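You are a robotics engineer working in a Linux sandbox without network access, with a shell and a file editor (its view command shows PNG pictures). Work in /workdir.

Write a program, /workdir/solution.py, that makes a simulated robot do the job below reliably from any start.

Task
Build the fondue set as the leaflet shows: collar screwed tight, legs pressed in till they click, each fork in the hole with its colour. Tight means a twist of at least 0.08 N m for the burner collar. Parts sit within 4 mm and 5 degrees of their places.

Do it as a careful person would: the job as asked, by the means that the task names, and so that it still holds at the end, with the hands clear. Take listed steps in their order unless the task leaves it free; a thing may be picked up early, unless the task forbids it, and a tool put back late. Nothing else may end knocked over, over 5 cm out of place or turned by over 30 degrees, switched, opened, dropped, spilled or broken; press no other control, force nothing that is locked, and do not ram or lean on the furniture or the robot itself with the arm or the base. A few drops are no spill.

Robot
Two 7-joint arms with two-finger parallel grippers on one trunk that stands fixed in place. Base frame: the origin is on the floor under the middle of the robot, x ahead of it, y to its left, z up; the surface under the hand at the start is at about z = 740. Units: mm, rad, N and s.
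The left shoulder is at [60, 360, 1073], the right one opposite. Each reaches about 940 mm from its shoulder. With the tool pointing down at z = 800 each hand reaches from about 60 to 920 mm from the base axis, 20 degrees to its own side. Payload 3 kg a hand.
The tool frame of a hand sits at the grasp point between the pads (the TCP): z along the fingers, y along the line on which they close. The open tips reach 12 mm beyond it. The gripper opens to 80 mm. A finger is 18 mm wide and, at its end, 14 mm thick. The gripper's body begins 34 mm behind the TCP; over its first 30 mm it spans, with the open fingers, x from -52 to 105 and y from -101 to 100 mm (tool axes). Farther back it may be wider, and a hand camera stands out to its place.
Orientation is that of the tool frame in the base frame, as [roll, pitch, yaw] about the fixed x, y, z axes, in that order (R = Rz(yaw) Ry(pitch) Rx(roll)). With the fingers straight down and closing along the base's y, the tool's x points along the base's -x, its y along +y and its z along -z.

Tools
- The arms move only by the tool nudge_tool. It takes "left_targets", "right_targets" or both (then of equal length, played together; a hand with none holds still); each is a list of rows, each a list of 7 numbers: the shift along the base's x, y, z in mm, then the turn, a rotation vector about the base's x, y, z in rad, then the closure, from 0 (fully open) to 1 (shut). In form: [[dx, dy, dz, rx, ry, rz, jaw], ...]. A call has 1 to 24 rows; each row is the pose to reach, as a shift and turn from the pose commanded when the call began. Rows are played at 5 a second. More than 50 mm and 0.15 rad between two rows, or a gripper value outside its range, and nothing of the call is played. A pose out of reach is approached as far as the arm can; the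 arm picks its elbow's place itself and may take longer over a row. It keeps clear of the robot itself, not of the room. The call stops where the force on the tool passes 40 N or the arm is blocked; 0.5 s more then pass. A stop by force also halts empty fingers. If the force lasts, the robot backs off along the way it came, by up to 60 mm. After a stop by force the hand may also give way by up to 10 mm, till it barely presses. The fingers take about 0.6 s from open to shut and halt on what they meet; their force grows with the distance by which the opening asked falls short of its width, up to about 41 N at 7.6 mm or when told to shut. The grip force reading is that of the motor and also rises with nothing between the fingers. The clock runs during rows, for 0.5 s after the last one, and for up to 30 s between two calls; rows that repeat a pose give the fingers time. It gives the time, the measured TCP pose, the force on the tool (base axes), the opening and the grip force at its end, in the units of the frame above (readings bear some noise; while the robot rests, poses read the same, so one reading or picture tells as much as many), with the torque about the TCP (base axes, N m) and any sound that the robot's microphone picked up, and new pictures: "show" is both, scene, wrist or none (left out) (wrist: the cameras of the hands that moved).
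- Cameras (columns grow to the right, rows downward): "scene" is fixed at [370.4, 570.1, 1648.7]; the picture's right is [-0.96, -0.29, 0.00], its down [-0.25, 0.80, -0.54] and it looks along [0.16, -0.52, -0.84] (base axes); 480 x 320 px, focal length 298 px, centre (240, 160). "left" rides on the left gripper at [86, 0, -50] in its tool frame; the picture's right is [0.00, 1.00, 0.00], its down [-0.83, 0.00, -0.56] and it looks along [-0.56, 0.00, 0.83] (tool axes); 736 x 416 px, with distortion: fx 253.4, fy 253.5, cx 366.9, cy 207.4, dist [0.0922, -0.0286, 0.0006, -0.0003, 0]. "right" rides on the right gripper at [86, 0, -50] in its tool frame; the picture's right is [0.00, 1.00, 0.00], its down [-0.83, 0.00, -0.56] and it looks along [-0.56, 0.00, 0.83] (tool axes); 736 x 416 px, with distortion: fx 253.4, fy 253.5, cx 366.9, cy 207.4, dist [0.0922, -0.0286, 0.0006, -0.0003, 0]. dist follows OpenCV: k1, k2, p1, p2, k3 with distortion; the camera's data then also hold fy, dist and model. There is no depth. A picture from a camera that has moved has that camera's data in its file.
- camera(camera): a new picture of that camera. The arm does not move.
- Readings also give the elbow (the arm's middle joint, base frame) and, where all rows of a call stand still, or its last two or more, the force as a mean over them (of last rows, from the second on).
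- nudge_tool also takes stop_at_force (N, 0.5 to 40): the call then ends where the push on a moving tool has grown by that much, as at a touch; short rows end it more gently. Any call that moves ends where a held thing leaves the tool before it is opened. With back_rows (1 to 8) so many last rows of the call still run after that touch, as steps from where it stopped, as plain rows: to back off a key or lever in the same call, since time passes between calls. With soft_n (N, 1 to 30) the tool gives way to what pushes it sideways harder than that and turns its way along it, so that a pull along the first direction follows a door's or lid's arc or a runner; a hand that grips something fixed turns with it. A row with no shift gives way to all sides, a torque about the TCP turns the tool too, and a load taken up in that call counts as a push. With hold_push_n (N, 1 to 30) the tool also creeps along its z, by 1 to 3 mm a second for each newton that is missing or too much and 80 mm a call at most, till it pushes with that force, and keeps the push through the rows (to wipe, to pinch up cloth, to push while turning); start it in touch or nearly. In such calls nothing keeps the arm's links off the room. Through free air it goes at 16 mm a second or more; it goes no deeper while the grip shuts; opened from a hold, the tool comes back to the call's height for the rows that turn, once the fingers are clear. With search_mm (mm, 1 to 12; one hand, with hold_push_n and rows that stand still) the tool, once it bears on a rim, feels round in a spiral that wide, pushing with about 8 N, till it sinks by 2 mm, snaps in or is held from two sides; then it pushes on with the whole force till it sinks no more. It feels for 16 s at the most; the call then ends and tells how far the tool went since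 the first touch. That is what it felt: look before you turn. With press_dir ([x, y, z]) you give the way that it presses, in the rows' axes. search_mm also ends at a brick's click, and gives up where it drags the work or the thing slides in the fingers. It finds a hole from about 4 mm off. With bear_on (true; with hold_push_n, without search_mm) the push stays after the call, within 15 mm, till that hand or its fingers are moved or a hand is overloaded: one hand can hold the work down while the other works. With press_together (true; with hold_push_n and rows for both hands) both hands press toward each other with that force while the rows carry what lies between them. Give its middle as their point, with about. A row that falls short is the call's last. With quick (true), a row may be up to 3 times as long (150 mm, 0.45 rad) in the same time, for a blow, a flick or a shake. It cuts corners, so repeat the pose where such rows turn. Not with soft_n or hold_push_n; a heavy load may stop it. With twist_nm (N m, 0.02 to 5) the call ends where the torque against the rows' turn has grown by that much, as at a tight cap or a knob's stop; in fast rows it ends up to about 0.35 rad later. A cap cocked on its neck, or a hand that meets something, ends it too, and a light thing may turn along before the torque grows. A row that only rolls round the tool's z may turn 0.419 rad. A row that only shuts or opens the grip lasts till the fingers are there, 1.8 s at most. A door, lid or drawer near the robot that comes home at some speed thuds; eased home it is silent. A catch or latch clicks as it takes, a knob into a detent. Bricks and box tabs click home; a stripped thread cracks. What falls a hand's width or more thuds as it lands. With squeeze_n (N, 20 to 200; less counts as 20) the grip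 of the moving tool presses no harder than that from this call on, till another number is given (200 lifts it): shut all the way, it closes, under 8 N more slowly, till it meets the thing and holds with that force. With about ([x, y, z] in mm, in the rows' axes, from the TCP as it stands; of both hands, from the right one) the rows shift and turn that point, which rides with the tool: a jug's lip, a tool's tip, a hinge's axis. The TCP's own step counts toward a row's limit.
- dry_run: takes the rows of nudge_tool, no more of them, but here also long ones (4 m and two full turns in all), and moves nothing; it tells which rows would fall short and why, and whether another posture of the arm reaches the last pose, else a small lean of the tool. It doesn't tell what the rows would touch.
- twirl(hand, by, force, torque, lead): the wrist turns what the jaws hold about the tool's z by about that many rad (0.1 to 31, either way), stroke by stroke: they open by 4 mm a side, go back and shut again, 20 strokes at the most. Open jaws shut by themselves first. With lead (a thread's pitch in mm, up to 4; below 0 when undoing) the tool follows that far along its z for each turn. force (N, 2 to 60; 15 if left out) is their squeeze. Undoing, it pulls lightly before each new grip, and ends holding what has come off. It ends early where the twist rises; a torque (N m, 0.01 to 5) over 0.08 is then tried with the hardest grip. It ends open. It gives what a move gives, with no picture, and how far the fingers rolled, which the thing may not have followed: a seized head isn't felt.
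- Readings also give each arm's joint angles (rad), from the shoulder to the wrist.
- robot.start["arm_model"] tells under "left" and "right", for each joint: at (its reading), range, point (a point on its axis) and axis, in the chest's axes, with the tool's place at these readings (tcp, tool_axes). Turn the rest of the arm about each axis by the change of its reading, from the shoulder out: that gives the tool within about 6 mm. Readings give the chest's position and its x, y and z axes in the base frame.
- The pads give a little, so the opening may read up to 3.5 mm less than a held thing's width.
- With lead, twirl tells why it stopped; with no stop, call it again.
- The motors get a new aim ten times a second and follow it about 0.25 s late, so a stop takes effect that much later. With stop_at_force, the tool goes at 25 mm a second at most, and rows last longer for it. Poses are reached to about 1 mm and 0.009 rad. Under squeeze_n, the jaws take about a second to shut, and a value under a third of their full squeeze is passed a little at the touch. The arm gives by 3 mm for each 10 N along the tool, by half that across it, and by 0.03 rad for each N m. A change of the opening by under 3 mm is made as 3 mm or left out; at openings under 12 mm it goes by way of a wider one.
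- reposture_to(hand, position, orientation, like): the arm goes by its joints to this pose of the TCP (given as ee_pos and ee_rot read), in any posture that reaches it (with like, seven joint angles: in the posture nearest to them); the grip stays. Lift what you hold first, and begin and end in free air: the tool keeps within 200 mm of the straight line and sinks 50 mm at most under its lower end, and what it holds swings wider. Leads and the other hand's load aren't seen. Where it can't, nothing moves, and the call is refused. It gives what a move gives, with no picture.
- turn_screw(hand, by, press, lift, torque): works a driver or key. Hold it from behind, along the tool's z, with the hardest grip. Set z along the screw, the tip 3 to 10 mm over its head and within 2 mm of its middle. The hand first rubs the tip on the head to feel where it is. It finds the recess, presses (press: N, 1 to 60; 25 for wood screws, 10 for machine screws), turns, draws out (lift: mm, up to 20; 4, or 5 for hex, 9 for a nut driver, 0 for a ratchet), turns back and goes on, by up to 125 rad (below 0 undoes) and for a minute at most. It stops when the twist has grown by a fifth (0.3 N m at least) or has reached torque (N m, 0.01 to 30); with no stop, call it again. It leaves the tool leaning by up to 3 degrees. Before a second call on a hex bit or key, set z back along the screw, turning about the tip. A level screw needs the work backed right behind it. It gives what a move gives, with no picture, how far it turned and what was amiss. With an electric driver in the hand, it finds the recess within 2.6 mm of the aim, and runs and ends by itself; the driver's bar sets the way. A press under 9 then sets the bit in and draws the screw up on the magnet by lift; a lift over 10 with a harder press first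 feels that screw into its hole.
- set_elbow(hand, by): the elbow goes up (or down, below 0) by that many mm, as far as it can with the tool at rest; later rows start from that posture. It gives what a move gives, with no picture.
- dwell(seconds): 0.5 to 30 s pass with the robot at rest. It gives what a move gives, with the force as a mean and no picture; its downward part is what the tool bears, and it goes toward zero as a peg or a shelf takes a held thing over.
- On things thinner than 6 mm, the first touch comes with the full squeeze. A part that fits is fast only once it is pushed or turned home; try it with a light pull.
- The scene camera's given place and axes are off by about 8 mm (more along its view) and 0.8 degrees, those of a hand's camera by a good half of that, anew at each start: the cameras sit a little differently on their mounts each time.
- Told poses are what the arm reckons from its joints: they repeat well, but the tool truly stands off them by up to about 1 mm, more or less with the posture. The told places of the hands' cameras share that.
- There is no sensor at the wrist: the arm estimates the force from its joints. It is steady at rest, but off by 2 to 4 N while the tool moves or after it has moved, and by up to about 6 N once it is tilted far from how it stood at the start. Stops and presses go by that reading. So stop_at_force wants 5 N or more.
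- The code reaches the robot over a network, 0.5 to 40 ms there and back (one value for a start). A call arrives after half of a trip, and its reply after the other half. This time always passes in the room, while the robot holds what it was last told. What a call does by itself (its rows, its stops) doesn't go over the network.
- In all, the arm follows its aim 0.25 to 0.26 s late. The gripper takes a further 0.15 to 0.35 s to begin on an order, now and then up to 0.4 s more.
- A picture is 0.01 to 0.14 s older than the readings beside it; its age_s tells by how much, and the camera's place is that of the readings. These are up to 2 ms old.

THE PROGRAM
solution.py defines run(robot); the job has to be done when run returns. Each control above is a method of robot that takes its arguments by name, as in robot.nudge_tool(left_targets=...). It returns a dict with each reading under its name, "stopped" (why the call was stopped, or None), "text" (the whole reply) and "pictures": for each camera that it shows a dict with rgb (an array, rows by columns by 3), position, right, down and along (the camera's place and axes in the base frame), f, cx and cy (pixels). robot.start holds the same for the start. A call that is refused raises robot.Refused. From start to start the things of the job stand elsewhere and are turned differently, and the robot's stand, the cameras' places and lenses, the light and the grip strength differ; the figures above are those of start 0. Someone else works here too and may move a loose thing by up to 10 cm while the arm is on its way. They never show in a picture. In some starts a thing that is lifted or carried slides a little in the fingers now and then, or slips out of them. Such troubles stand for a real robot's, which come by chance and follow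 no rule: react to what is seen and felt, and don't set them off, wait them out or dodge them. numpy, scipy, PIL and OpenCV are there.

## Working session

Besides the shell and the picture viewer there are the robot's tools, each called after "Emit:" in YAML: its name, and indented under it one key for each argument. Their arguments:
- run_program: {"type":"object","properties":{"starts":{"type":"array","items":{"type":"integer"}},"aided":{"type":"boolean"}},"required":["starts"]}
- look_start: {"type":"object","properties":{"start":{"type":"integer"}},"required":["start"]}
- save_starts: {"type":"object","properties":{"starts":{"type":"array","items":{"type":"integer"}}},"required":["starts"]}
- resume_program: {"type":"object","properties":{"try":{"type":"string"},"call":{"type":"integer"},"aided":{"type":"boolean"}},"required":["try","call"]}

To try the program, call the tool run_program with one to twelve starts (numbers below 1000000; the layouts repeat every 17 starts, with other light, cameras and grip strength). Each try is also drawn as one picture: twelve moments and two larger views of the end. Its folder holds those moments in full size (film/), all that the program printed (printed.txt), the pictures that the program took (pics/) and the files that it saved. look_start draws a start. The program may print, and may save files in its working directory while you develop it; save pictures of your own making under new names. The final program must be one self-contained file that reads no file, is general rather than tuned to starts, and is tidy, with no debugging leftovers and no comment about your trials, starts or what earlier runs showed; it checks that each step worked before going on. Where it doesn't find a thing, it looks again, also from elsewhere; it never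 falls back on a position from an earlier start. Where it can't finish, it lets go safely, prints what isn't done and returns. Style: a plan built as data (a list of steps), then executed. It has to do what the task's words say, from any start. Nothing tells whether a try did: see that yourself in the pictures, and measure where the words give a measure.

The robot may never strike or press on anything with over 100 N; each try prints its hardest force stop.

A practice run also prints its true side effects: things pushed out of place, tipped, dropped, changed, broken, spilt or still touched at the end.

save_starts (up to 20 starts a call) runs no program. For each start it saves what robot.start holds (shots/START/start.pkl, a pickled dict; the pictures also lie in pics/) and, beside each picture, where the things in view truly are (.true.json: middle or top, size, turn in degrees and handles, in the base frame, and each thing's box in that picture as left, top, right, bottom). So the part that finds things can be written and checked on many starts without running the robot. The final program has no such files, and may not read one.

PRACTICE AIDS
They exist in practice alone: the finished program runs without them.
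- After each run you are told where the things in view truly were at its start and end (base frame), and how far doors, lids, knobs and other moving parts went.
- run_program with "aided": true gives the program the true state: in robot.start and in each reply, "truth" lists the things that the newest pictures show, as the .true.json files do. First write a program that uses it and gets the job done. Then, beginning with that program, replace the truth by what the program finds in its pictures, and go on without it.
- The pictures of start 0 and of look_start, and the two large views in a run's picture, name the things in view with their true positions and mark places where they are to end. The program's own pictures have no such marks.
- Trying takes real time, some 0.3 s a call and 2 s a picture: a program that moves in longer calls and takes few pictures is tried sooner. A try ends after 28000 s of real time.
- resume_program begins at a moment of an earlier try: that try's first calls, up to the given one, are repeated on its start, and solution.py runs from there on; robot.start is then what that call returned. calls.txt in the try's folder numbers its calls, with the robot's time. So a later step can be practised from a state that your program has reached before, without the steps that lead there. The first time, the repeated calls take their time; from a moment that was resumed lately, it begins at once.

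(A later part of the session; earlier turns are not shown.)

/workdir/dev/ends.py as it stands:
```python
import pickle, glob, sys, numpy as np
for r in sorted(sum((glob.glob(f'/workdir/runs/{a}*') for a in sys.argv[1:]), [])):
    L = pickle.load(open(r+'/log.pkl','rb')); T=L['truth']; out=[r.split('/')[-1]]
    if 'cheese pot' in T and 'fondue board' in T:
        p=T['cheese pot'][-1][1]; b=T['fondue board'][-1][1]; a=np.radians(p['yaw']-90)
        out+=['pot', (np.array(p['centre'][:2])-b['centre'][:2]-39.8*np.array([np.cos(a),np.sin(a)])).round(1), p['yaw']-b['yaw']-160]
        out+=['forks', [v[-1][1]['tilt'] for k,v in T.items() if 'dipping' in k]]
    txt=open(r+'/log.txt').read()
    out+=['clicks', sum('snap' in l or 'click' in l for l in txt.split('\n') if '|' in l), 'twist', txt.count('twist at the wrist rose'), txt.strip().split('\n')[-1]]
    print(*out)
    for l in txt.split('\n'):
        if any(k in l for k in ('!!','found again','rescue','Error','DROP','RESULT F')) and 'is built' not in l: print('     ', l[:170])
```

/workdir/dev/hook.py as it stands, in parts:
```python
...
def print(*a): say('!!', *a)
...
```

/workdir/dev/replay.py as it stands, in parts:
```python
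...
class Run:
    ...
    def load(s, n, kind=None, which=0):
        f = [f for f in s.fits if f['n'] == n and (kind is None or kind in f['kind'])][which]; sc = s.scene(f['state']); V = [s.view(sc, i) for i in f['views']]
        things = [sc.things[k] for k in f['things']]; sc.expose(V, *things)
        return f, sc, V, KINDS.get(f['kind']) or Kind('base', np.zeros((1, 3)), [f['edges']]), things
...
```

Emit:
run_program:
  starts: [50,51,52,53,54,62,63,65,66]
  aided: true

```text
start 50: the program ran to its end; ended at 2198 s after 1128 calls; force stops 0; side effects: none; picture: runs/033_start50/film.png
truly, at the start (base frame, mm): fondue board middle [641.0, -102.0, 761.0], turned -90.0 degrees; burner bowl middle [517.0, -335.0, 753.0], turned -92.0 degrees; fuel cup middle [661.0, -485.0, 756.0], turned 76.0 degrees; snuffer middle [490.0, -219.0, 753.0], turned 19.0 degrees; pot ring middle [508.0, -474.0, 748.0], turned 86.0 degrees; cheese pot middle [905.0, -448.0, 778.0], turned 61.0 degrees; fork rail middle [831.0, 307.0, 762.0], turned -164.0 degrees; red dipping fork middle [586.0, 254.0, 760.0], turned -97.0 degrees; yellow dipping fork middle [599.0, 355.0, 760.0], turned -97.0 degrees; green dipping fork middle [578.0, 186.0, 760.0], turned -97.0 degrees; blue dipping fork middle [595.0, 321.0, 760.0], turned -97.0 degrees; white dipping fork middle [582.0, 220.0, 760.0], turned -97.0 degrees; purple dipping fork middle [590.0, 287.0, 760.0], turned -97.0 degrees; pickle bowl middle [818.0, -48.0, 761.0], turned -65.0 degrees; pickle bowl middle [832.0, 116.0, 761.0], turned -69.0 degrees; pickle bowl middle [844.0, -262.0, 761.0], turned -51.0 degrees
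truly, at the end (base frame, mm): fondue board middle [641.0, -102.0, 761.0], turned -90.0 degrees; burner bowl middle [611.0, -102.0, 767.0], turned -91.0 degrees; snuffer middle [641.0, -102.0, 807.0], turned 8.0 degrees; pot ring middle [642.0, -102.0, 860.0], turned 90.0 degrees; cheese pot middle [679.0, -115.0, 898.0], turned 69.0 degrees; fork rail middle [641.0, 44.0, 788.0], turned -90.0 degrees; red dipping fork middle [571.0, 48.0, 873.0], turned 113.0 degrees; yellow dipping fork middle [597.0, 48.0, 873.0], turned 109.0 degrees; green dipping fork middle [624.0, 48.0, 873.0], turned 107.0 degrees; blue dipping fork middle [649.0, 49.0, 873.0], turned 124.0 degrees; white dipping fork middle [674.0, 49.0, 873.0], turned 128.0 degrees; purple dipping fork middle [700.0, 49.0, 873.0], turned 128.0 degrees; pickle bowl middle [642.0, -237.0, 775.0], turned -77.0 degrees; pickle bowl middle [575.0, -237.0, 775.0], turned -70.0 degrees; pickle bowl middle [708.0, -237.0, 775.0], turned -18.0 degrees; burner collar middle [641.0, -103.0, 787.0], turned 89.0 degrees

start 51: the program ran to its end; ended at 1785 s after 890 calls; force stops 0; side effects: none; picture: runs/033_start51/film.png
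truly, at the start (base frame, mm): fondue board middle [667.0, -30.0, 761.0], turned -89.0 degrees; burner bowl middle [495.0, -261.0, 753.0], turned -99.0 degrees; fuel cup middle [461.0, -187.0, 756.0], turned -175.0 degrees; snuffer middle [471.0, -9.0, 753.0], turned -75.0 degrees; pot ring middle [518.0, -458.0, 748.0], turned -22.0 degrees; cheese pot middle [766.0, -388.0, 778.0], turned 90.0 degrees; fork rail middle [745.0, 340.0, 762.0], turned -177.0 degrees; red dipping fork middle [531.0, 318.0, 760.0], turned -95.0 degrees; yellow dipping fork middle [540.0, 420.0, 760.0], turned -95.0 degrees; green dipping fork middle [526.0, 250.0, 760.0], turned -95.0 degrees; blue dipping fork middle [537.0, 386.0, 760.0], turned -95.0 degrees; white dipping fork middle [529.0, 284.0, 760.0], turned -95.0 degrees; purple dipping fork middle [534.0, 352.0, 760.0], turned -95.0 degrees; pickle bowl middle [826.0, 214.0, 761.0], turned -136.0 degrees; pickle bowl middle [846.0, 87.0, 761.0], turned 131.0 degrees; pickle bowl middle [839.0, -168.0, 761.0], turned -43.0 degrees
truly, at the end (base frame, mm): fondue board middle [667.0, -30.0, 761.0], turned -89.0 degrees; burner bowl middle [638.0, -31.0, 767.0], turned -90.0 degrees; snuffer middle [667.0, -31.0, 807.0], turned -118.0 degrees; pot ring middle [667.0, -29.0, 860.0], turned 1.0 degrees; cheese pot middle [704.0, -42.0, 898.0], turned 71.0 degrees; fork rail middle [664.0, 115.0, 788.0], turned -89.0 degrees; red dipping fork middle [594.0, 117.0, 873.0], turned 112.0 degrees; yellow dipping fork middle [620.0, 118.0, 873.0], turned 113.0 degrees; green dipping fork middle [646.0, 120.0, 873.0], turned 96.0 degrees; blue dipping fork middle [672.0, 122.0, 873.0], turned 128.0 degrees; white dipping fork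 middle [697.0, 122.0, 873.0], turned 129.0 degrees; purple dipping fork middle [723.0, 122.0, 873.0], turned 129.0 degrees; pickle bowl middle [605.0, -167.0, 775.0], turned -45.0 degrees; pickle bowl middle [670.0, -166.0, 775.0], turned 148.0 degrees; pickle bowl middle [736.0, -164.0, 775.0], turned 62.0 degrees; burner collar middle [668.0, -31.0, 787.0], turned -90.0 degrees

start 52: the program ran to its end; ended at 1779 s after 882 calls; force stops 0; side effects: none; picture: runs/033_start52/film.png
truly, at the start (base frame, mm): fondue board middle [560.0, 10.0, 761.0], turned -90.0 degrees; burner bowl middle [411.0, -242.0, 753.0], turned -80.0 degrees; fuel cup middle [361.0, -126.0, 756.0], turned -82.0 degrees; snuffer middle [373.0, 27.0, 753.0], turned -90.0 degrees; pot ring middle [412.0, -409.0, 748.0], turned -53.0 degrees; cheese pot middle [668.0, -433.0, 778.0], turned -36.0 degrees; fork rail middle [821.0, 232.0, 762.0], turned 84.0 degrees; red dipping fork middle [576.0, 340.0, 760.0], turned -98.0 degrees; yellow dipping fork middle [590.0, 441.0, 760.0], turned -98.0 degrees; green dipping fork middle [567.0, 273.0, 760.0], turned -98.0 degrees; blue dipping fork middle [585.0, 408.0, 760.0], turned -98.0 degrees; white dipping fork middle [572.0, 306.0, 760.0], turned -98.0 degrees; purple dipping fork middle [581.0, 374.0, 760.0], turned -98.0 degrees; pickle bowl middle [748.0, 79.0, 761.0], turned -125.0 degrees; pickle bowl middle [705.0, -245.0, 761.0], turned -5.0 degrees; pickle bowl middle [738.0, -23.0, 761.0], turned -87.0 degrees
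truly, at the end (base frame, mm): fondue board middle [560.0, 10.0, 761.0], turned -90.0 degrees; burner bowl middle [531.0, 10.0, 767.0], turned -91.0 degrees; snuffer middle [561.0, 9.0, 807.0], turned -75.0 degrees; pot ring middle [561.0, 10.0, 860.0], turned -90.0 degrees; cheese pot middle [598.0, -3.0, 898.0], turned 70.0 degrees; fork rail middle [560.0, 155.0, 788.0], turned -90.0 degrees; red dipping fork middle [490.0, 159.0, 873.0], turned 110.0 degrees; yellow dipping fork middle [516.0, 160.0, 873.0], turned 110.0 degrees; green dipping fork middle [542.0, 159.0, 873.0], turned 111.0 degrees; blue dipping fork middle [568.0, 160.0, 873.0], turned 127.0 degrees; white dipping fork middle [594.0, 160.0, 873.0], turned 126.0 degrees; purple dipping fork middle [619.0, 160.0, 873.0], turned 67.0 degrees; pickle bowl middle [494.0, -126.0, 775.0], turned -35.0 degrees; pickle bowl middle [626.0, -125.0, 775.0], turned 26.0 degrees; pickle bowl middle [559.0, -125.0, 775.0], turned -58.0 degrees; burner collar middle [561.0, 10.0, 787.0], turned -91.0 degrees

start 53: the program ran to its end; ended at 1685 s after 843 calls; force stops 0; side effects: none; picture: runs/033_start53/film.png
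truly, at the start (base frame, mm): fondue board middle [661.0, 8.0, 761.0], turned -90.0 degrees; burner bowl middle [548.0, -281.0, 753.0], turned -157.0 degrees; fuel cup middle [499.0, -167.0, 756.0], turned -59.0 degrees; snuffer middle [495.0, 20.0, 753.0], turned -3.0 degrees; pot ring middle [593.0, -466.0, 748.0], turned -11.0 degrees; cheese pot middle [836.0, -392.0, 778.0], turned -13.0 degrees; fork rail middle [929.0, 359.0, 762.0], turned 62.0 degrees; red dipping fork middle [640.0, 364.0, 760.0], turned -106.0 degrees; yellow dipping fork middle [669.0, 462.0, 760.0], turned -106.0 degrees; green dipping fork middle [621.0, 298.0, 760.0], turned -106.0 degrees; blue dipping fork middle [659.0, 429.0, 760.0], turned -106.0 degrees; white dipping fork middle [631.0, 331.0, 760.0], turned -106.0 degrees; purple dipping fork middle [650.0, 396.0, 760.0], turned -106.0 degrees; pickle bowl middle [834.0, 131.0, 761.0], turned -152.0 degrees; pickle bowl middle [833.0, 21.0, 761.0], turned -35.0 degrees; pickle bowl middle [842.0, -182.0, 761.0], turned -7.0 degrees
truly, at the end (base frame, mm): fondue board middle [661.0, 8.0, 761.0], turned -90.0 degrees; burner bowl middle [631.0, 7.0, 767.0], turned -90.0 degrees; snuffer middle [661.0, 8.0, 807.0], turned -19.0 degrees; pot ring middle [662.0, 9.0, 860.0], turned 0.0 degrees; cheese pot middle [699.0, -5.0, 898.0], turned 70.0 degrees; fork rail middle [661.0, 154.0, 788.0], turned -90.0 degrees; red dipping fork middle [592.0, 159.0, 873.0], turned 109.0 degrees; yellow dipping fork middle [619.0, 159.0, 873.0], turned 109.0 degrees; green dipping fork middle [645.0, 159.0, 873.0], turned 110.0 degrees; blue dipping fork middle [670.0, 159.0, 873.0], turned 127.0 degrees; white dipping fork middle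 [695.0, 159.0, 873.0], turned 127.0 degrees; purple dipping fork middle [721.0, 159.0, 873.0], turned 143.0 degrees; pickle bowl middle [593.0, -126.0, 775.0], turned -132.0 degrees; pickle bowl middle [661.0, -126.0, 775.0], turned -65.0 degrees; pickle bowl middle [726.0, -126.0, 775.0], turned 83.0 degrees; burner collar middle [660.0, 7.0, 787.0], turned 120.0 degrees

start 54: the program ran to its end; ended at 1975 s after 958 calls; force stops 0; side effects: none; picture: runs/033_start54/film.png
truly, at the start (base frame, mm): fondue board middle [663.0, -200.0, 761.0], turned -90.0 degrees; burner bowl middle [531.0, -456.0, 753.0], turned -78.0 degrees; fuel cup middle [487.0, -364.0, 756.0], turned -55.0 degrees; snuffer middle [748.0, -416.0, 753.0], turned -142.0 degrees; pot ring middle [541.0, -661.0, 748.0], turned 57.0 degrees; cheese pot middle [793.0, -640.0, 778.0], turned 86.0 degrees; fork rail middle [873.0, 186.0, 762.0], turned -47.0 degrees; red dipping fork middle [643.0, 142.0, 760.0], turned -86.0 degrees; yellow dipping fork middle [635.0, 244.0, 760.0], turned -86.0 degrees; green dipping fork middle [649.0, 74.0, 760.0], turned -86.0 degrees; blue dipping fork middle [638.0, 210.0, 760.0], turned -86.0 degrees; white dipping fork middle [646.0, 108.0, 760.0], turned -86.0 degrees; purple dipping fork middle [640.0, 176.0, 760.0], turned -86.0 degrees; pickle bowl middle [802.0, 37.0, 761.0], turned 82.0 degrees; pickle bowl middle [827.0, -101.0, 761.0], turned 13.0 degrees; pickle bowl middle [862.0, -233.0, 761.0], turned 179.0 degrees
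truly, at the end (base frame, mm): fondue board middle [663.0, -200.0, 761.0], turned -90.0 degrees; burner bowl middle [635.0, -201.0, 767.0], turned -91.0 degrees; snuffer middle [664.0, -200.0, 807.0], turned -127.0 degrees; pot ring middle [664.0, -200.0, 860.0], turned 90.0 degrees; cheese pot middle [702.0, -214.0, 898.0], turned 71.0 degrees; fork rail middle [663.0, -54.0, 788.0], turned -90.0 degrees; red dipping fork middle [593.0, -51.0, 873.0], turned 112.0 degrees; yellow dipping fork middle [619.0, -50.0, 873.0], turned 112.0 degrees; green dipping fork middle [645.0, -50.0, 873.0], turned 95.0 degrees; blue dipping fork middle [676.0, -49.0, 873.0], turned 113.0 degrees; white dipping fork middle [695.0, -49.0, 873.0], turned 112.0 degrees; purple dipping fork middle [723.0, -50.0, 873.0], turned 113.0 degrees; pickle bowl middle [598.0, -334.0, 775.0], turned 82.0 degrees; pickle bowl middle [730.0, -335.0, 775.0], turned -60.0 degrees; pickle bowl middle [664.0, -335.0, 775.0], turned -179.0 degrees; burner collar middle [664.0, -201.0, 787.0], turned 149.0 degrees

start 62: the program ran to its end; ended at 2137 s after 1048 calls; force stops 0; side effects: none; picture: runs/033_start62/film.png
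truly, at the start (base frame, mm): fondue board middle [660.0, -94.0, 761.0], turned -90.0 degrees; burner bowl middle [511.0, -352.0, 753.0], turned 50.0 degrees; fuel cup middle [501.0, -247.0, 756.0], turned 131.0 degrees; snuffer middle [482.0, -69.0, 753.0], turned 40.0 degrees; pot ring middle [510.0, -512.0, 748.0], turned -96.0 degrees; cheese pot middle [728.0, -382.0, 778.0], turned 91.0 degrees; fork rail middle [824.0, 198.0, 762.0], turned 95.0 degrees; red dipping fork middle [578.0, 252.0, 760.0], turned -83.0 degrees; yellow dipping fork middle [565.0, 354.0, 760.0], turned -83.0 degrees; green dipping fork middle [587.0, 185.0, 760.0], turned -83.0 degrees; blue dipping fork middle [569.0, 320.0, 760.0], turned -83.0 degrees; white dipping fork middle [582.0, 219.0, 760.0], turned -83.0 degrees; purple dipping fork middle [574.0, 286.0, 760.0], turned -83.0 degrees; pickle bowl middle [825.0, 52.0, 761.0], turned -114.0 degrees; pickle bowl middle [842.0, -82.0, 761.0], turned -133.0 degrees; pickle bowl middle [822.0, -185.0, 761.0], turned -69.0 degrees
truly, at the end (base frame, mm): fondue board middle [660.0, -94.0, 761.0], turned -90.0 degrees; burner bowl middle [630.0, -95.0, 767.0], turned -90.0 degrees; snuffer middle [660.0, -94.0, 807.0], turned 70.0 degrees; pot ring middle [660.0, -93.0, 860.0], turned -91.0 degrees; cheese pot middle [698.0, -108.0, 898.0], turned 70.0 degrees; fork rail middle [660.0, 52.0, 788.0], turned -90.0 degrees; red dipping fork middle [591.0, 56.0, 873.0], turned 108.0 degrees; yellow dipping fork middle [616.0, 56.0, 873.0], turned 157.0 degrees; green dipping fork middle [642.0, 56.0, 873.0], turned 108.0 degrees; blue dipping fork middle [668.0, 56.0, 873.0], turned 127.0 degrees; white dipping fork middle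 [694.0, 57.0, 873.0], turned 128.0 degrees; purple dipping fork middle [718.0, 57.0, 873.0], turned 128.0 degrees; pickle bowl middle [594.0, -229.0, 775.0], turned -39.0 degrees; pickle bowl middle [726.0, -229.0, 775.0], turned -137.0 degrees; pickle bowl middle [660.0, -228.0, 775.0], turned -84.0 degrees; burner collar middle [660.0, -95.0, 787.0], turned -59.0 degrees

start 63: the program ran to its end; ended at 1731 s after 875 calls; force stops 0; side effects: none; picture: runs/033_start63/film.png
truly, at the start (base frame, mm): fondue board middle [622.0, -16.0, 761.0], turned -91.0 degrees; burner bowl middle [496.0, -311.0, 753.0], turned -112.0 degrees; fuel cup middle [420.0, -176.0, 756.0], turned 62.0 degrees; snuffer middle [419.0, -3.0, 753.0], turned 81.0 degrees; pot ring middle [507.0, -483.0, 748.0], turned -90.0 degrees; cheese pot middle [723.0, -485.0, 778.0], turned -145.0 degrees; fork rail middle [826.0, 330.0, 762.0], turned -90.0 degrees; red dipping fork middle [530.0, 322.0, 760.0], turned -107.0 degrees; yellow dipping fork middle [560.0, 419.0, 760.0], turned -107.0 degrees; green dipping fork middle [510.0, 257.0, 760.0], turned -107.0 degrees; blue dipping fork middle [550.0, 387.0, 760.0], turned -107.0 degrees; white dipping fork middle [520.0, 289.0, 760.0], turned -107.0 degrees; purple dipping fork middle [540.0, 354.0, 760.0], turned -107.0 degrees; pickle bowl middle [811.0, 2.0, 761.0], turned 12.0 degrees; pickle bowl middle [723.0, 231.0, 761.0], turned 126.0 degrees; pickle bowl middle [785.0, -246.0, 761.0], turned 92.0 degrees
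truly, at the end (base frame, mm): fondue board middle [622.0, -16.0, 761.0], turned -92.0 degrees; burner bowl middle [592.0, -15.0, 767.0], turned -91.0 degrees; snuffer middle [621.0, -17.0, 807.0], turned 124.0 degrees; pot ring middle [623.0, -15.0, 860.0], turned -2.0 degrees; cheese pot middle [659.0, -30.0, 898.0], turned 68.0 degrees; fork rail middle [625.0, 130.0, 788.0], turned -92.0 degrees; red dipping fork middle [556.0, 136.0, 873.0], turned 111.0 degrees; yellow dipping fork middle [582.0, 135.0, 873.0], turned 108.0 degrees; green dipping fork middle [608.0, 135.0, 873.0], turned 94.0 degrees; blue dipping fork middle [634.0, 134.0, 873.0], turned 126.0 degrees; white dipping fork middle [659.0, 134.0, 873.0], turned 126.0 degrees; purple dipping fork middle [684.0, 134.0, 873.0], turned 126.0 degrees; pickle bowl middle [619.0, -151.0, 775.0], turned -5.0 degrees; pickle bowl middle [553.0, -148.0, 775.0], turned -145.0 degrees; pickle bowl middle [685.0, -152.0, 775.0], turned 121.0 degrees; burner collar middle [621.0, -16.0, 787.0], turned -2.0 degrees

start 65: the program ran to its end; ended at 1875 s after 942 calls; force stops 0; side effects: none; picture: runs/033_start65/film.png
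truly, at the start (base frame, mm): fondue board middle [632.0, -62.0, 761.0], turned -92.0 degrees; burner bowl middle [439.0, -342.0, 753.0], turned 34.0 degrees; fuel cup middle [447.0, -226.0, 756.0], turned 147.0 degrees; snuffer middle [450.0, -45.0, 753.0], turned 64.0 degrees; pot ring middle [471.0, -517.0, 748.0], turned 164.0 degrees; cheese pot middle [667.0, -441.0, 778.0], turned -172.0 degrees; fork rail middle [533.0, 486.0, 762.0], turned 103.0 degrees; red dipping fork middle [553.0, 287.0, 760.0], turned -107.0 degrees; yellow dipping fork middle [581.0, 385.0, 760.0], turned -107.0 degrees; green dipping fork middle [534.0, 221.0, 760.0], turned -107.0 degrees; blue dipping fork middle [572.0, 352.0, 760.0], turned -107.0 degrees; white dipping fork middle [543.0, 254.0, 760.0], turned -107.0 degrees; purple dipping fork middle [562.0, 319.0, 760.0], turned -107.0 degrees; pickle bowl middle [797.0, 81.0, 761.0], turned 16.0 degrees; pickle bowl middle [780.0, 230.0, 761.0], turned 127.0 degrees; pickle bowl middle [810.0, -58.0, 761.0], turned -155.0 degrees
truly, at the end (base frame, mm): fondue board middle [632.0, -61.0, 761.0], turned -93.0 degrees; burner bowl middle [602.0, -60.0, 767.0], turned -94.0 degrees; snuffer middle [630.0, -62.0, 807.0], turned 46.0 degrees; pot ring middle [632.0, -61.0, 860.0], turned -93.0 degrees; cheese pot middle [668.0, -76.0, 898.0], turned 68.0 degrees; fork rail middle [638.0, 84.0, 788.0], turned -93.0 degrees; red dipping fork middle [569.0, 92.0, 873.0], turned 109.0 degrees; yellow dipping fork middle [595.0, 91.0, 873.0], turned 109.0 degrees; green dipping fork middle [620.0, 90.0, 873.0], turned 91.0 degrees; blue dipping fork middle [646.0, 89.0, 873.0], turned 125.0 degrees; white dipping fork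 middle [672.0, 88.0, 873.0], turned 125.0 degrees; purple dipping fork middle [698.0, 87.0, 873.0], turned 125.0 degrees; pickle bowl middle [691.0, -199.0, 775.0], turned -46.0 degrees; pickle bowl middle [560.0, -193.0, 775.0], turned -150.0 degrees; pickle bowl middle [625.0, -196.0, 775.0], turned -174.0 degrees; burner collar middle [631.0, -62.0, 787.0], turned 119.0 degrees

start 66: the program ran to its end; ended at 1785 s after 878 calls; force stops 0; side effects: none; picture: runs/033_start66/film.png
truly, at the start (base frame, mm): fondue board middle [661.0, -134.0, 761.0], turned -89.0 degrees; burner bowl middle [606.0, -390.0, 753.0], turned -65.0 degrees; fuel cup middle [455.0, -383.0, 756.0], turned -31.0 degrees; snuffer middle [502.0, -138.0, 753.0], turned -112.0 degrees; pot ring middle [625.0, -583.0, 748.0], turned 89.0 degrees; cheese pot middle [852.0, -504.0, 778.0], turned -73.0 degrees; fork rail middle [816.0, 255.0, 762.0], turned 115.0 degrees; red dipping fork middle [546.0, 225.0, 760.0], turned -89.0 degrees; yellow dipping fork middle [543.0, 327.0, 760.0], turned -89.0 degrees; green dipping fork middle [548.0, 157.0, 760.0], turned -89.0 degrees; blue dipping fork middle [544.0, 293.0, 760.0], turned -89.0 degrees; white dipping fork middle [547.0, 191.0, 760.0], turned -89.0 degrees; purple dipping fork middle [545.0, 259.0, 760.0], turned -89.0 degrees; pickle bowl middle [844.0, 62.0, 761.0], turned -157.0 degrees; pickle bowl middle [826.0, -109.0, 761.0], turned -88.0 degrees; pickle bowl middle [850.0, -190.0, 761.0], turned 75.0 degrees
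truly, at the end (base frame, mm): fondue board middle [660.0, -133.0, 761.0], turned -89.0 degrees; burner bowl middle [630.0, -135.0, 767.0], turned -89.0 degrees; snuffer middle [659.0, -133.0, 807.0], turned -130.0 degrees; pot ring middle [660.0, -134.0, 860.0], turned 90.0 degrees; cheese pot middle [697.0, -147.0, 898.0], turned 71.0 degrees; fork rail middle [658.0, 12.0, 788.0], turned -89.0 degrees; red dipping fork middle [588.0, 15.0, 873.0], turned 111.0 degrees; yellow dipping fork middle [614.0, 16.0, 873.0], turned 111.0 degrees; green dipping fork middle [640.0, 17.0, 873.0], turned 111.0 degrees; blue dipping fork middle [664.0, 17.0, 873.0], turned 129.0 degrees; white dipping fork middle [690.0, 18.0, 873.0], turned 129.0 degrees; purple dipping fork middle [716.0, 18.0, 873.0], turned 129.0 degrees; pickle bowl middle [597.0, -270.0, 775.0], turned 114.0 degrees; pickle bowl middle [729.0, -268.0, 775.0], turned -86.0 degrees; pickle bowl middle [662.0, -269.0, 775.0], turned 106.0 degrees; burner collar middle [660.0, -134.0, 787.0], turned 92.0 degrees
```

```bash
cd /workdir; python3 dev/ends.py 033
```

```text
033_start50 pot [0.8 1.3] -1.0 forks [3, 3, 3, 4, 4, 4] clicks 4 twist 2 [1128] END t=2198 real=3558
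      [105] !! mishap: it slipped out of the fingers
      [118]   found again fuel cup [ 631.1 -187.5  781.8] lean 4 board [-10. -86.  17.] (1.0, [632.0, -188.0, 782.0], 0)
      [164] !! mishap: it is not where it was
      [178]   found again snuffer [ 475.4 -318.4  752.9] lean 0 board [-166. -217.  -12.] (0.7, [475.0, -319.0, 753.0], 0)
      [321] !! mishap: it needs a better grip
      [577] !! mishap: it does not go in
      [695] !! mishap: it does not go in
033_start51 pot [-0.6  1. ] 0.0 forks [3, 3, 4, 5, 5, 5] clicks 4 twist 2 [890] END t=1785 real=2737
      [72] !! mishap: it is not where it was
      [83]   found again burner bowl [ 573.9 -320.6  753.2] lean 0 board [-100. -288.  -12.] (0.4, [574.0, -321.0, 753.0], 0)
033_start52 pot [0.6 0.6] 0.0 forks [3, 3, 3, 3, 4, 4] clicks 4 twist 2 [882] END t=1779 real=2759
      [335] !! mishap: it slipped out of the fingers
      [347]   found again pot ring [ 420.5 -414.6  749.8] lean 0 board [-139. -425.  -17.] (1.9, [420.0, -415.0, 748.0], 0)
033_start53 pot [0.6 0.6] 0.0 forks [3, 3, 3, 4, 5, 5] clicks 4 twist 2 [843] END t=1685 real=2619
033_start54 pot [ 1.4 -1. ] 1.0 forks [3, 3, 3, 3, 5, 3] clicks 4 twist 2 [958] END t=1975 real=3040
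      [400] !! mishap: it does not sit right
      [521]   rescue purple fork
      [565]   found again purple fork [472.6 173.2 748.3] lean 88 board [-190.  374.  -19.] (2.8, [471.0, 173.0, 746.0], 90)
033_start62 pot [ 0.6 -0.4] 0.0 forks [3, 3, 3, 4, 4, 5] clicks 4 twist 2 [1048] END t=2137 real=3166
      [106] !! mishap: it is not where it was
      [119]   found again fuel cup [ 455.7 -216.7  756.7] lean 0 board [-203. -124.   -8.] (0.8, [456.0, -217.0, 756.0], 0)
      [285] !! mishap: it needs a better grip
      [361] !! mishap: it slipped out of the fingers
      [375]   found again stand leg [479.7  68.3 804. ] lean 1 board [-181.  162.   39.] None
      [393] !! mishap: it slipped out of the fingers
      [419]   found again stand leg [479.1  67.1 801.9] lean 1 board [-181.  160.   37.] (2.2, [480.0, 67.0, 800.0], 0)
      [921] !! mishap: it slipped out of the fingers
      [939]   found again yellow fork [565.4 353.6 759.9] lean 90 board [-97. 447.  -6.] (0.8, [566.0, 354.0, 760.0], 90)
033_start63 pot [0.1 0.9] 0.0 forks [3, 3, 3, 4, 4, 6] clicks 4 twist 2 [875] END t=1731 real=2613
033_start65 pot [-0.9 -0.1] 1.0 forks [3, 3, 4, 4, 4, 4] clicks 4 twist 2 [942] END t=1875 real=2865
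      [126] !! mishap: it is not where it was
      [139]   found again burner collar [ 410.4 -175.9  752.3] lean 0 board [-216. -123.  -13.] None
033_start66 pot [-0.6 -1. ] 0.0 forks [3, 3, 3, 5, 5, 5] clicks 4 twist 2 [878] END t=1785 real=2817
      [98] !! mishap: it is not where it was
      [112]   found again fuel cup [ 495.4 -413.4  756.3] lean 0 board [-170. -277.  -10.] (1.8, [497.0, -414.0, 756.0], 0)
```

```bash
cd /workdir; cat dev/x_fork.py; ls runs
```

```text
def dev_run(robot):
    import glob
    L = pickle.load(open('/workdir/runs/027_start43/log.pkl', 'rb'))
    robot.start = L['start']; LOG['n'] = 506
    sc = Scene(robot); _restore(sc, [f for f in L['fits'] if f['n'] <= 506][-1]['state']); sc.arms[0].readings.update(robot.dwell(seconds=0.5))
    arm = sc.arms[0]; th = arm.held; th.pose = arm.pose @ inverse(arm.grip); grip = arm.grip; arm.held = None
    base = arm.pose; hole = np.array([609.0, 155.0, 765.5]); foot = spot(th.pose)
    def truth():
        t = [t for t in robot.camera(camera='left')['truth'] if 'purple' in t['name']][0]
        return np.array(t['centre'][:2]) - hole[:2], t['tilt'], t['yaw']
    say('base', truth(), 'foot', foot - hole, 'y', base[:3, 1], 'z', base[:3, 2])
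    y = unit(base[:3, 1] * (1, 1, 0)); y = y * np.sign(y[1]); x = np.cross(y, Z)
    rng = np.random.default_rng(1)
    base0 = base
    for psi, name, d, s, a, e in [(psi, n, d, s, a, np.r_[e, 0]) for psi in (-16, 14, 0) for e in rng.uniform(-1.7, 1.7, (4, 2)) for n, d, s, a in (('C45', unit(X + Y), 5.5, .02), ('C135', unit(Y - X), 5.5, .02), ('C225', unit(-Y - X), 5.5, .02), ('y', rotate(turn(Z, np.radians(psi)), y), 4, .02))]:
        base = swung(base0, np.radians(psi) * Z, foot); name += f'_{psi}'
        if not arm.is_at(raised(base, 2), 3, .05): arm.move(raised(base, 2), 10)
        arm.move(shift(*(e + s * d + 2 * Z)) @ base, 3)
        arm.feel(shift(*(e + s * d - 5 * Z)) @ base, 6, 2)
        arm.move(swung(arm.pose, a * np.cross(Z, d), foot + e + s * d), 3)
        held = e[:2]
        arm.set_opening(50); arm.stay(8)
        off, tilt, yaw = free = truth()
        say('RES', name, d[:2], s, a, 'held', held, 'free', free)
        top = np.r_[2.4 * unit(off) + (off - 2.4 * unit(off)) * 2.5, 0]
        arm.move(swung(shift(*top) @ base, np.radians(tilt) * np.cross(Z, unit(top)), spot(base) + top), 5)
        arm.set_opening(0)
        arm.move(raised(arm.pose, 2), 3); arm.move(raised(base, 2), 3)
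002_start1
003_start0
004_start0
005_start0
006_start0
006_start1
006_start2
006_start3
006_start4
006_start5
006_start6
006_start7
006_start8
007_start10
007_start11
007_start12
007_start13
007_start14
007_start15
007_start16
007_start9
008_start0
009_start0
010_start0
011_start0
012_start0
013_start0
014_start0
015_start0
016_start0
017_start0
018_start0
019_start0
020_start0
021_start0
022_start0
023_start1
023_start10
023_start11
023_start12
023_start2
023_start3
023_start4
023_start5
023_start6
023_start7
023_start8
023_start9
024_start13
024_start14
024_start15
024_start16
024_start21
024_start27
025_start30
025_start31
025_start32
025_start33
026_start34
026_start35
026_start36
026_start37
027_start38
027_start39
027_start40
027_start41
027_start42
027_start43
028_start43
029_start43
030_start43
031_start44
031_start45
031_start46
031_start47
031_start48
031_start49
032_start45
032_start46
032_start48
032_start49
033_start50
033_start51
033_start52
033_start53
033_start54
033_start62
033_start63
033_start65
033_start66
```

View /workdir/runs/033_start63/film.png

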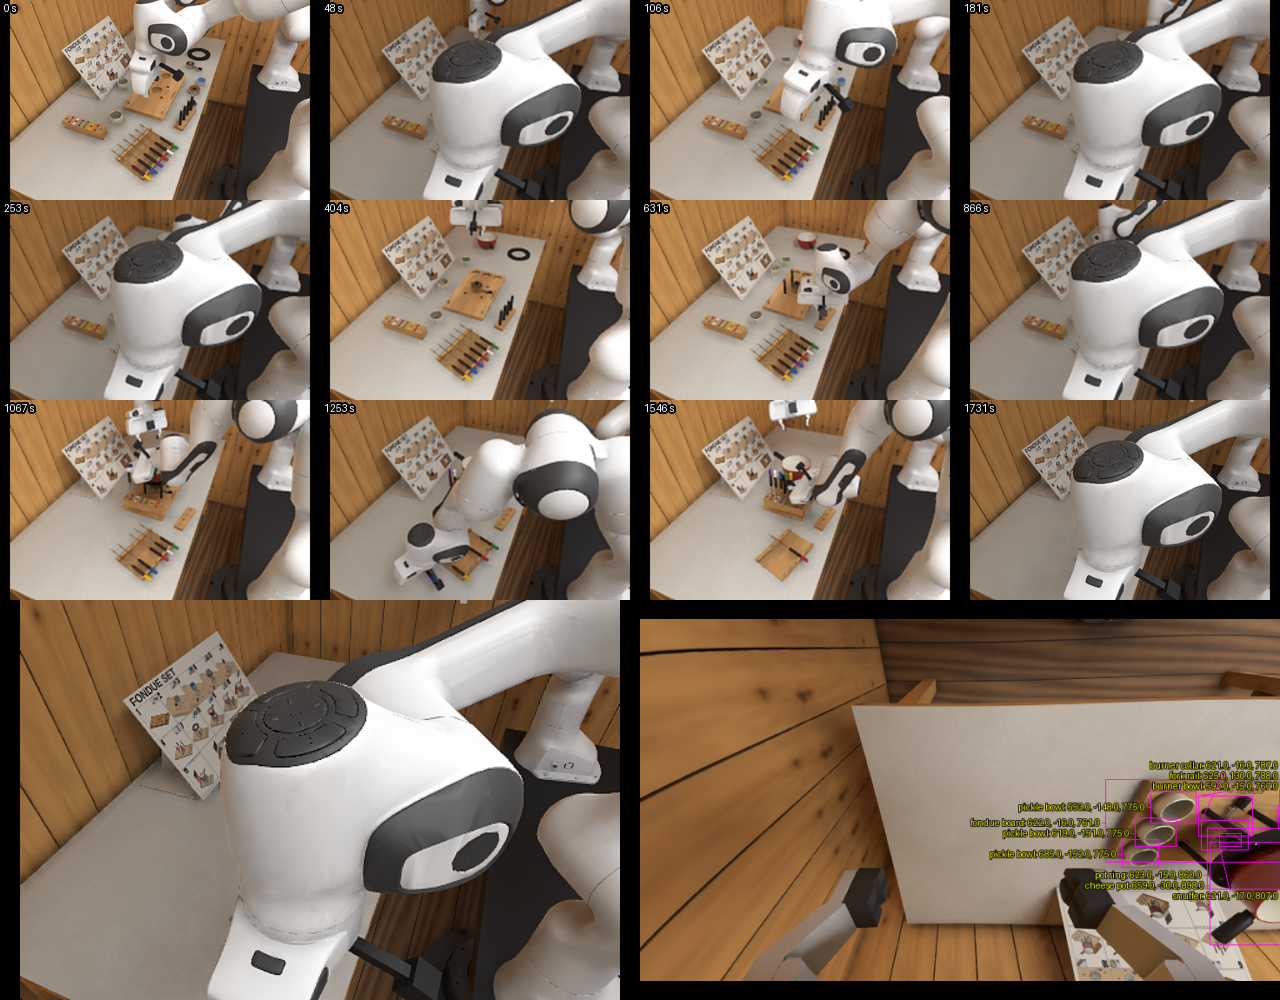

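```bash
cd /workdir; cat > dev/forks.py <<'E'
import pickle, glob, sys, numpy as np
np.set_printoptions(precision=1, suppress=True, linewidth=200)
H=dict(zip(("red", "yellow", "green", "blue", "white", "purple"), np.arange(-65.0, 66, 26)))
for r in sorted(sum((glob.glob(f'/workdir/runs/{a}*') for a in sys.argv[1:]), [])):
    L = pickle.load(open(r+'/log.pkl','rb')); T=L['truth']; print(r.split('/')[-1])
    for c,x in H.items():
        t=T[c+' dipping fork'][-1][1]
        fits=[f for f in L['fits'] if f['kind']==c+' fork' and abs(f['slack'][3]-0.06)<1e-6]
        out=[]
        for f in fits[:1]+fits[-1:]:
            b=f['state']['things'][0][1]; p=np.linalg.inv(b)@f['best']
            foot=p[:2,3]-(x,145); d=p[:2,2]
            out+=['| foot',foot,'top',foot+45*d,'tilt %.1f'%np.degrees(np.arccos(p[2,2])),'m %.2f'%(f['m'] or 0)]
        print('  ',c[:3],t['yaw'],t['tilt'],*out)
E
python3 dev/forks.py 033_start51 033_start63 033_start54 033_start66; grep -h RES runs/030*/log.txt | grep C135
```

```text
033_start51
   red 112.0 3 | foot [0.8 0.3] top [-1.4  1.6] tilt 3.2 m 0.50 | foot [0.  0.7] top [-2.1  1.9] tilt 3.1 m 0.61
   yel 113.0 3 | foot [0.3 1. ] top [-3.8  0.7] tilt 5.2 m 0.54 | foot [-0.2  0.7] top [-2.2  2.1] tilt 3.1 m 0.60
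   gre 96.0 4 | foot [0.3 0.2] top [-1.8  1.9] tilt 3.5 m 0.51 | foot [-0.  -0.2] top [-2.1  2.4] tilt 4.2 m 0.68
   blu 128.0 5 | foot [0.4 0.2] top [-1.3  1.9] tilt 3.0 m 0.59 | foot [-0.2 -1.7] top [-2.4  2. ] tilt 5.5 m 0.69
   whi 129.0 5 | foot [ 1.4 -2.7] top [-0.8 -0.4] tilt 4.1 m 0.59 | foot [ 0.5 -1.4] top [-2.1  1.6] tilt 5.1 m 0.64
   pur 129.0 5 | foot [0.5 0.2] top [-0.9  1.6] tilt 2.6 m 0.67 | foot [ 1. -1.] top [-1.7  1.9] tilt 5.0 m 0.67
033_start54
   red 112.0 3 | foot [0.8 0.2] top [-1.1  1.8] tilt 3.1 m 0.57 | foot [-0.7  0.1] top [-2.3  1.6] tilt 2.8 m 0.60
   yel 112.0 3 | foot [ 0.5 -0.1] top [-4.5  0.7] tilt 6.4 m 0.43 | foot [-0.7  0.4] top [-2.3  2.2] tilt 3.0 m 0.60
   gre 95.0 3 | foot [ 1.6 -0.1] top [-1.9  1.5] tilt 4.9 m 0.57 | foot [-0.1  0.3] top [-2.2  2. ] tilt 3.4 m 0.68
   blu 113.0 3 | foot [ 0.7 -0.3] top [-0.9  1.1] tilt 2.7 m 0.54 | foot [-0.9 -0.8] top [-0.6  1.9] tilt 3.5 m 0.60
   whi 112.0 5 | foot [ 1.8 -0.4] top [-2.1  1.5] tilt 5.5 m 0.55 | foot [-0.1 -2.5] top [-2.6  1.5] tilt 5.9 m 0.55
   pur 113.0 3 | foot [ 0.6 -0.9] top [-0.6  0.7] tilt 2.5 m 0.57 | foot [-0.2  0.1] top [-1.8  2.1] tilt 3.2 m 0.69
033_start63
   red 111.0 3 | foot [1.3 0. ] top [-0.8  1.9] tilt 3.5 m 0.53 | foot [-0.4 -0.5] top [-2.3  1.4] tilt 3.3 m 0.61
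   yel 108.0 3 | foot [0.8 0.3] top [-1.1  1.9] tilt 3.1 m 0.55 | foot [-0.2  0.1] top [-2.   1.8] tilt 3.1 m 0.56
   gre 94.0 3 | foot [-0.7  0.3] top [-2.3  1.8] tilt 2.8 m 0.59 | foot [ 0.4 -0.4] top [-1.7  1.7] tilt 3.8 m 0.54
   blu 126.0 4 | foot [0.5 0.8] top [-1.3  2.2] tilt 2.9 m 0.57 | foot [ 0.8 -0.5] top [-1.6  1.8] tilt 4.2 m 0.69
   whi 126.0 4 | foot [-0.2  1.1] top [-1.9  2.2] tilt 2.6 m 0.61 | foot [ 0.4 -1.1] top [-2.1  1.5] tilt 4.5 m 0.63
   pur 126.0 6 | foot [-0.2  0.4] top [-1.4  1.9] tilt 2.5 m 0.65 | foot [ 1.3 -1.5] top [-2.3  1.5] tilt 6.0 m 0.67
033_start66
   red 111.0 3 | foot [-0.   0.5] top [-1.6  2.3] tilt 3.1 m 0.59 | foot [-0.7  0.1] top [-2.4  1.9] tilt 3.1 m 0.62
   yel 111.0 3 | foot [ 0.5 -0.1] top [-0.8  2. ] tilt 3.2 m 0.54 | foot [-0.5  0.2] top [-2.5  2.1] tilt 3.5 m 0.51
   gre 111.0 3 | foot [ 1.3 -0.7] top [0.  1.3] tilt 3.0 m 0.61 | foot [-0.2  0.3] top [-2.1  2.3] tilt 3.4 m 0.52
   blu 129.0 5 | foot [ 0.8 -0.6] top [-0.8  1.3] tilt 3.1 m 0.62 | foot [0.9 0.2] top [-2.1  2.4] tilt 4.7 m 0.64
   whi 129.0 5 | foot [ 0.6 -0.9] top [-1.4  1.1] tilt 3.5 m 0.55 | foot [ 1.  -0.9] top [-2.3  1.9] tilt 5.6 m 0.66
   pur 129.0 5 | foot [ 0.2 -0. ] top [-2.9 -0.2] tilt 3.9 m 0.69 | foot [ 1.2 -0.9] top [-2.5  1.8] tilt 5.9 m 0.66
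[525] RES C135_-16 [-0.71  0.71] 5.5 0.02 held [0.04 1.53] free (array([-4.,  4.]), 2, 113.0)
[565] RES C135_-16 [-0.71  0.71] 5.5 0.02 held [-1.21  1.53] free (array([-5.,  4.]), 3, 113.0)
[605] RES C135_-16 [-0.71  0.71] 5.5 0.02 held [-0.64 -0.26] free (array([-5.,  4.]), 3, 112.0)
[645] RES C135_-16 [-0.71  0.71] 5.5 0.02 held [ 1.11 -0.31] free (array([-5.,  3.]), 2, 112.0)
[686] RES C135_14 [-0.71  0.71] 5.5 0.02 held [ 0.17 -1.61] free (array([-5.,  2.]), 2, 143.0)
[726] RES C135_14 [-0.71  0.71] 5.5 0.02 held [0.86 0.13] free (array([-4.,  4.]), 2, 142.0)
[766] RES C135_14 [-0.71  0.71] 5.5 0.02 held [-0.58  0.98] free (array([-4.,  4.]), 2, 143.0)
[806] RES C135_14 [-0.71  0.71] 5.5 0.02 held [-0.67 -0.16] free (array([-3.,  3.]), 2, 143.0)
[847] RES C135_0 [-0.71  0.71] 5.5 0.02 held [-1.24 -0.33] free (array([-5.,  4.]), 3, 128.0)
[887] RES C135_0 [-0.71  0.71] 5.5 0.02 held [-1.01 -0.81] free (array([-5.,  3.]), 2, 129.0)
[927] RES C135_0 [-0.71  0.71] 5.5 0.02 held [ 0.85 -0.75] free (array([-3.,  3.]), 1, 130.0)
[967] RES C135_0 [-0.71  0.71] 5.5 0.02 held [-0.05  1.63] free (array([-3.,  4.]), 2, 131.0)
```

```bash
cd /workdir; cat > dev/creep.py <<'E'
import pickle, glob, sys, numpy as np
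for r in sorted(sum((glob.glob(f'/workdir/runs/{a}*') for a in sys.argv[1:]), [])):
    L = pickle.load(open(r+'/log.pkl','rb')); T=L['truth']; print(r.split('/')[-1])
    calls={}
    for c in ("purple","white","blue","green","yellow","red"):
        seq=[(n,t) for n,t in T[c+' dipping fork'] if abs(t['centre'][2]-873)<1.5 and t['tilt']<10]
        out=[];last=None
        for n,t in seq:
            k=(t['tilt'],t['yaw'],*t['centre'][:2])
            if k!=last: out.append(f"{n}:{t['tilt']}/{t['yaw']:.0f}({t['centre'][0]:.0f},{t['centre'][1]:.0f})")
            last=k
        print('  ',c[:3],*out)
E
python3 dev/creep.py 033_start51 033_start63 033_start54 033_start66; sed -n '600,604p;850,853p' runs/033_start51/calls.txt | cut -c1-200
```

```text
033_start51
   pur 563:0/129(730,115) 564:0/129(730,116) 565:0/129(729,115) 569:1/129(727,118) 570:2/129(725,119) 571:2/129(725,120) 634:3/129(725,120) 694:3/129(724,120) 699:3/129(724,121) 745:4/129(724,121) 750:4/129(723,121) 752:4/129(723,122) 753:4/129(723,121) 806:4/129(723,122) 853:5/129(723,122)
   whi 628:0/129(703,115) 629:0/129(702,116) 634:1/129(700,118) 635:2/129(699,119) 636:3/129(698,119) 698:3/129(698,120) 745:4/129(698,120) 749:4/129(697,120) 751:4/129(697,121) 811:5/129(697,121) 812:4/129(697,121) 832:5/129(697,121) 853:5/129(697,122)
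   blu 693:0/129(676,116) 698:2/129(674,118) 699:3/129(672,119) 744:3/129(673,119) 745:4/129(673,121) 746:5/129(672,121) 751:5/128(672,122)
   gre 746:1/95(651,115) 747:1/95(650,114) 751:2/95(648,117) 752:3/96(647,118) 753:3/96(647,119) 808:3/96(646,119) 810:4/96(646,120)
   yel 805:0/113(624,113) 810:1/113(622,116) 811:2/113(620,118) 812:3/113(620,118)
   red 850:0/112(598,114) 852:0/112(598,113) 855:1/112(595,116) 856:3/112(594,117)
033_start54
   pur 599:0/112(729,-56) 600:1/113(729,-56) 601:1/112(729,-56) 602:1/112(729,-57) 604:0/113(726,-53) 605:1/113(725,-52) 606:2/113(725,-52) 671:2/113(724,-52) 676:2/113(724,-51) 814:3/113(724,-50) 919:3/113(723,-50)
   whi 671:1/113(701,-55) 674:1/113(701,-56) 676:1/113(700,-53) 677:2/112(698,-51) 678:4/112(696,-51) 753:4/113(696,-51) 808:4/113(696,-50) 809:4/113(696,-51) 810:4/113(696,-50) 811:4/113(695,-50) 814:5/112(695,-49)
   blu 747:1/113(675,-55) 748:1/113(676,-55) 750:1/113(675,-56) 751:1/113(675,-55) 754:1/113(673,-53) 755:2/113(672,-52) 756:2/113(671,-52) 804:2/113(676,-51) 812:2/113(676,-50) 814:3/113(676,-49)
   gre 809:0/93(649,-56) 810:1/94(649,-56) 813:1/95(647,-53) 814:3/95(645,-51) 918:3/95(645,-50)
   yel 861:0/113(624,-55) 865:1/112(621,-52) 866:2/112(620,-51) 867:3/112(620,-50) 917:3/112(619,-50)
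   red 915:0/113(598,-55) 919:1/112(595,-52) 920:3/112(593,-51)
033_start63
   pur 527:0/126(691,128) 533:1/126(689,130) 534:2/126(688,131) 535:3/126(687,132) 598:4/126(686,133) 600:4/126(685,133) 666:5/126(684,133) 724:5/126(684,134) 832:6/126(684,134)
   whi 594:0/126(665,129) 596:0/127(664,129) 599:1/127(662,131) 600:2/127(661,133) 661:3/127(661,133) 666:3/127(660,133) 720:4/127(660,133) 721:4/127(660,134) 788:4/127(659,134) 837:4/126(659,134)
   blu 661:0/127(638,129) 663:0/127(638,130) 664:0/127(638,129) 667:1/127(636,132) 668:2/126(635,133) 669:3/126(634,133) 713:3/126(634,134) 787:4/126(634,134)
   gre 718:0/94(612,131) 719:1/94(612,130) 720:0/94(612,130) 723:1/94(610,133) 724:3/94(608,134) 831:3/94(608,135)
   yel 782:0/107(587,131) 783:1/107(587,131) 784:1/107(586,131) 789:1/108(584,134) 790:3/108(582,135)
   red 831:1/111(560,132) 832:0/111(560,132) 833:0/111(560,131) 834:0/111(560,132) 836:2/111(557,134) 837:3/111(556,136)
033_start66
   pur 581:0/129(724,13) 582:0/129(723,13) 583:0/129(723,14) 586:1/129(721,16) 587:3/129(720,17) 588:3/129(719,17) 653:3/129(718,17) 714:4/129(718,17) 716:4/129(718,18) 759:5/129(716,18)
   whi 647:0/129(697,13) 652:1/129(695,15) 653:3/129(693,17) 715:3/129(692,17) 718:4/129(692,17) 759:5/129(691,18) 760:5/129(690,18)
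   blu 711:0/128(670,12) 712:0/128(670,13) 715:0/129(670,13) 717:1/129(668,15) 718:3/128(667,16) 719:3/129(667,16) 757:3/129(667,17) 759:4/129(665,17) 843:5/129(665,17) 844:5/129(664,17)
   gre 755:0/109(645,12) 756:0/109(645,13) 757:0/109(644,12) 760:1/110(642,15) 761:3/110(641,16) 798:3/110(640,16) 803:3/111(640,16) 843:3/111(640,17)
   yel 798:0/109(618,12) 803:2/111(615,14) 804:3/111(614,16)
   red 840:0/109(592,11) 841:1/109(592,11) 844:1/110(590,14) 845:3/110(588,15) 846:3/111(588,15)
600 1222.1 s nudge_tool
601 1224.9 s nudge_tool
602 1224.9 s camera
603 1227.4 s nudge_tool
604 1227.4 s camera
850 1693.2 s nudge_tool
851 1695.4 s nudge_tool
852 1697.6 s nudge_tool
853 1700.1 s nudge_tool
```

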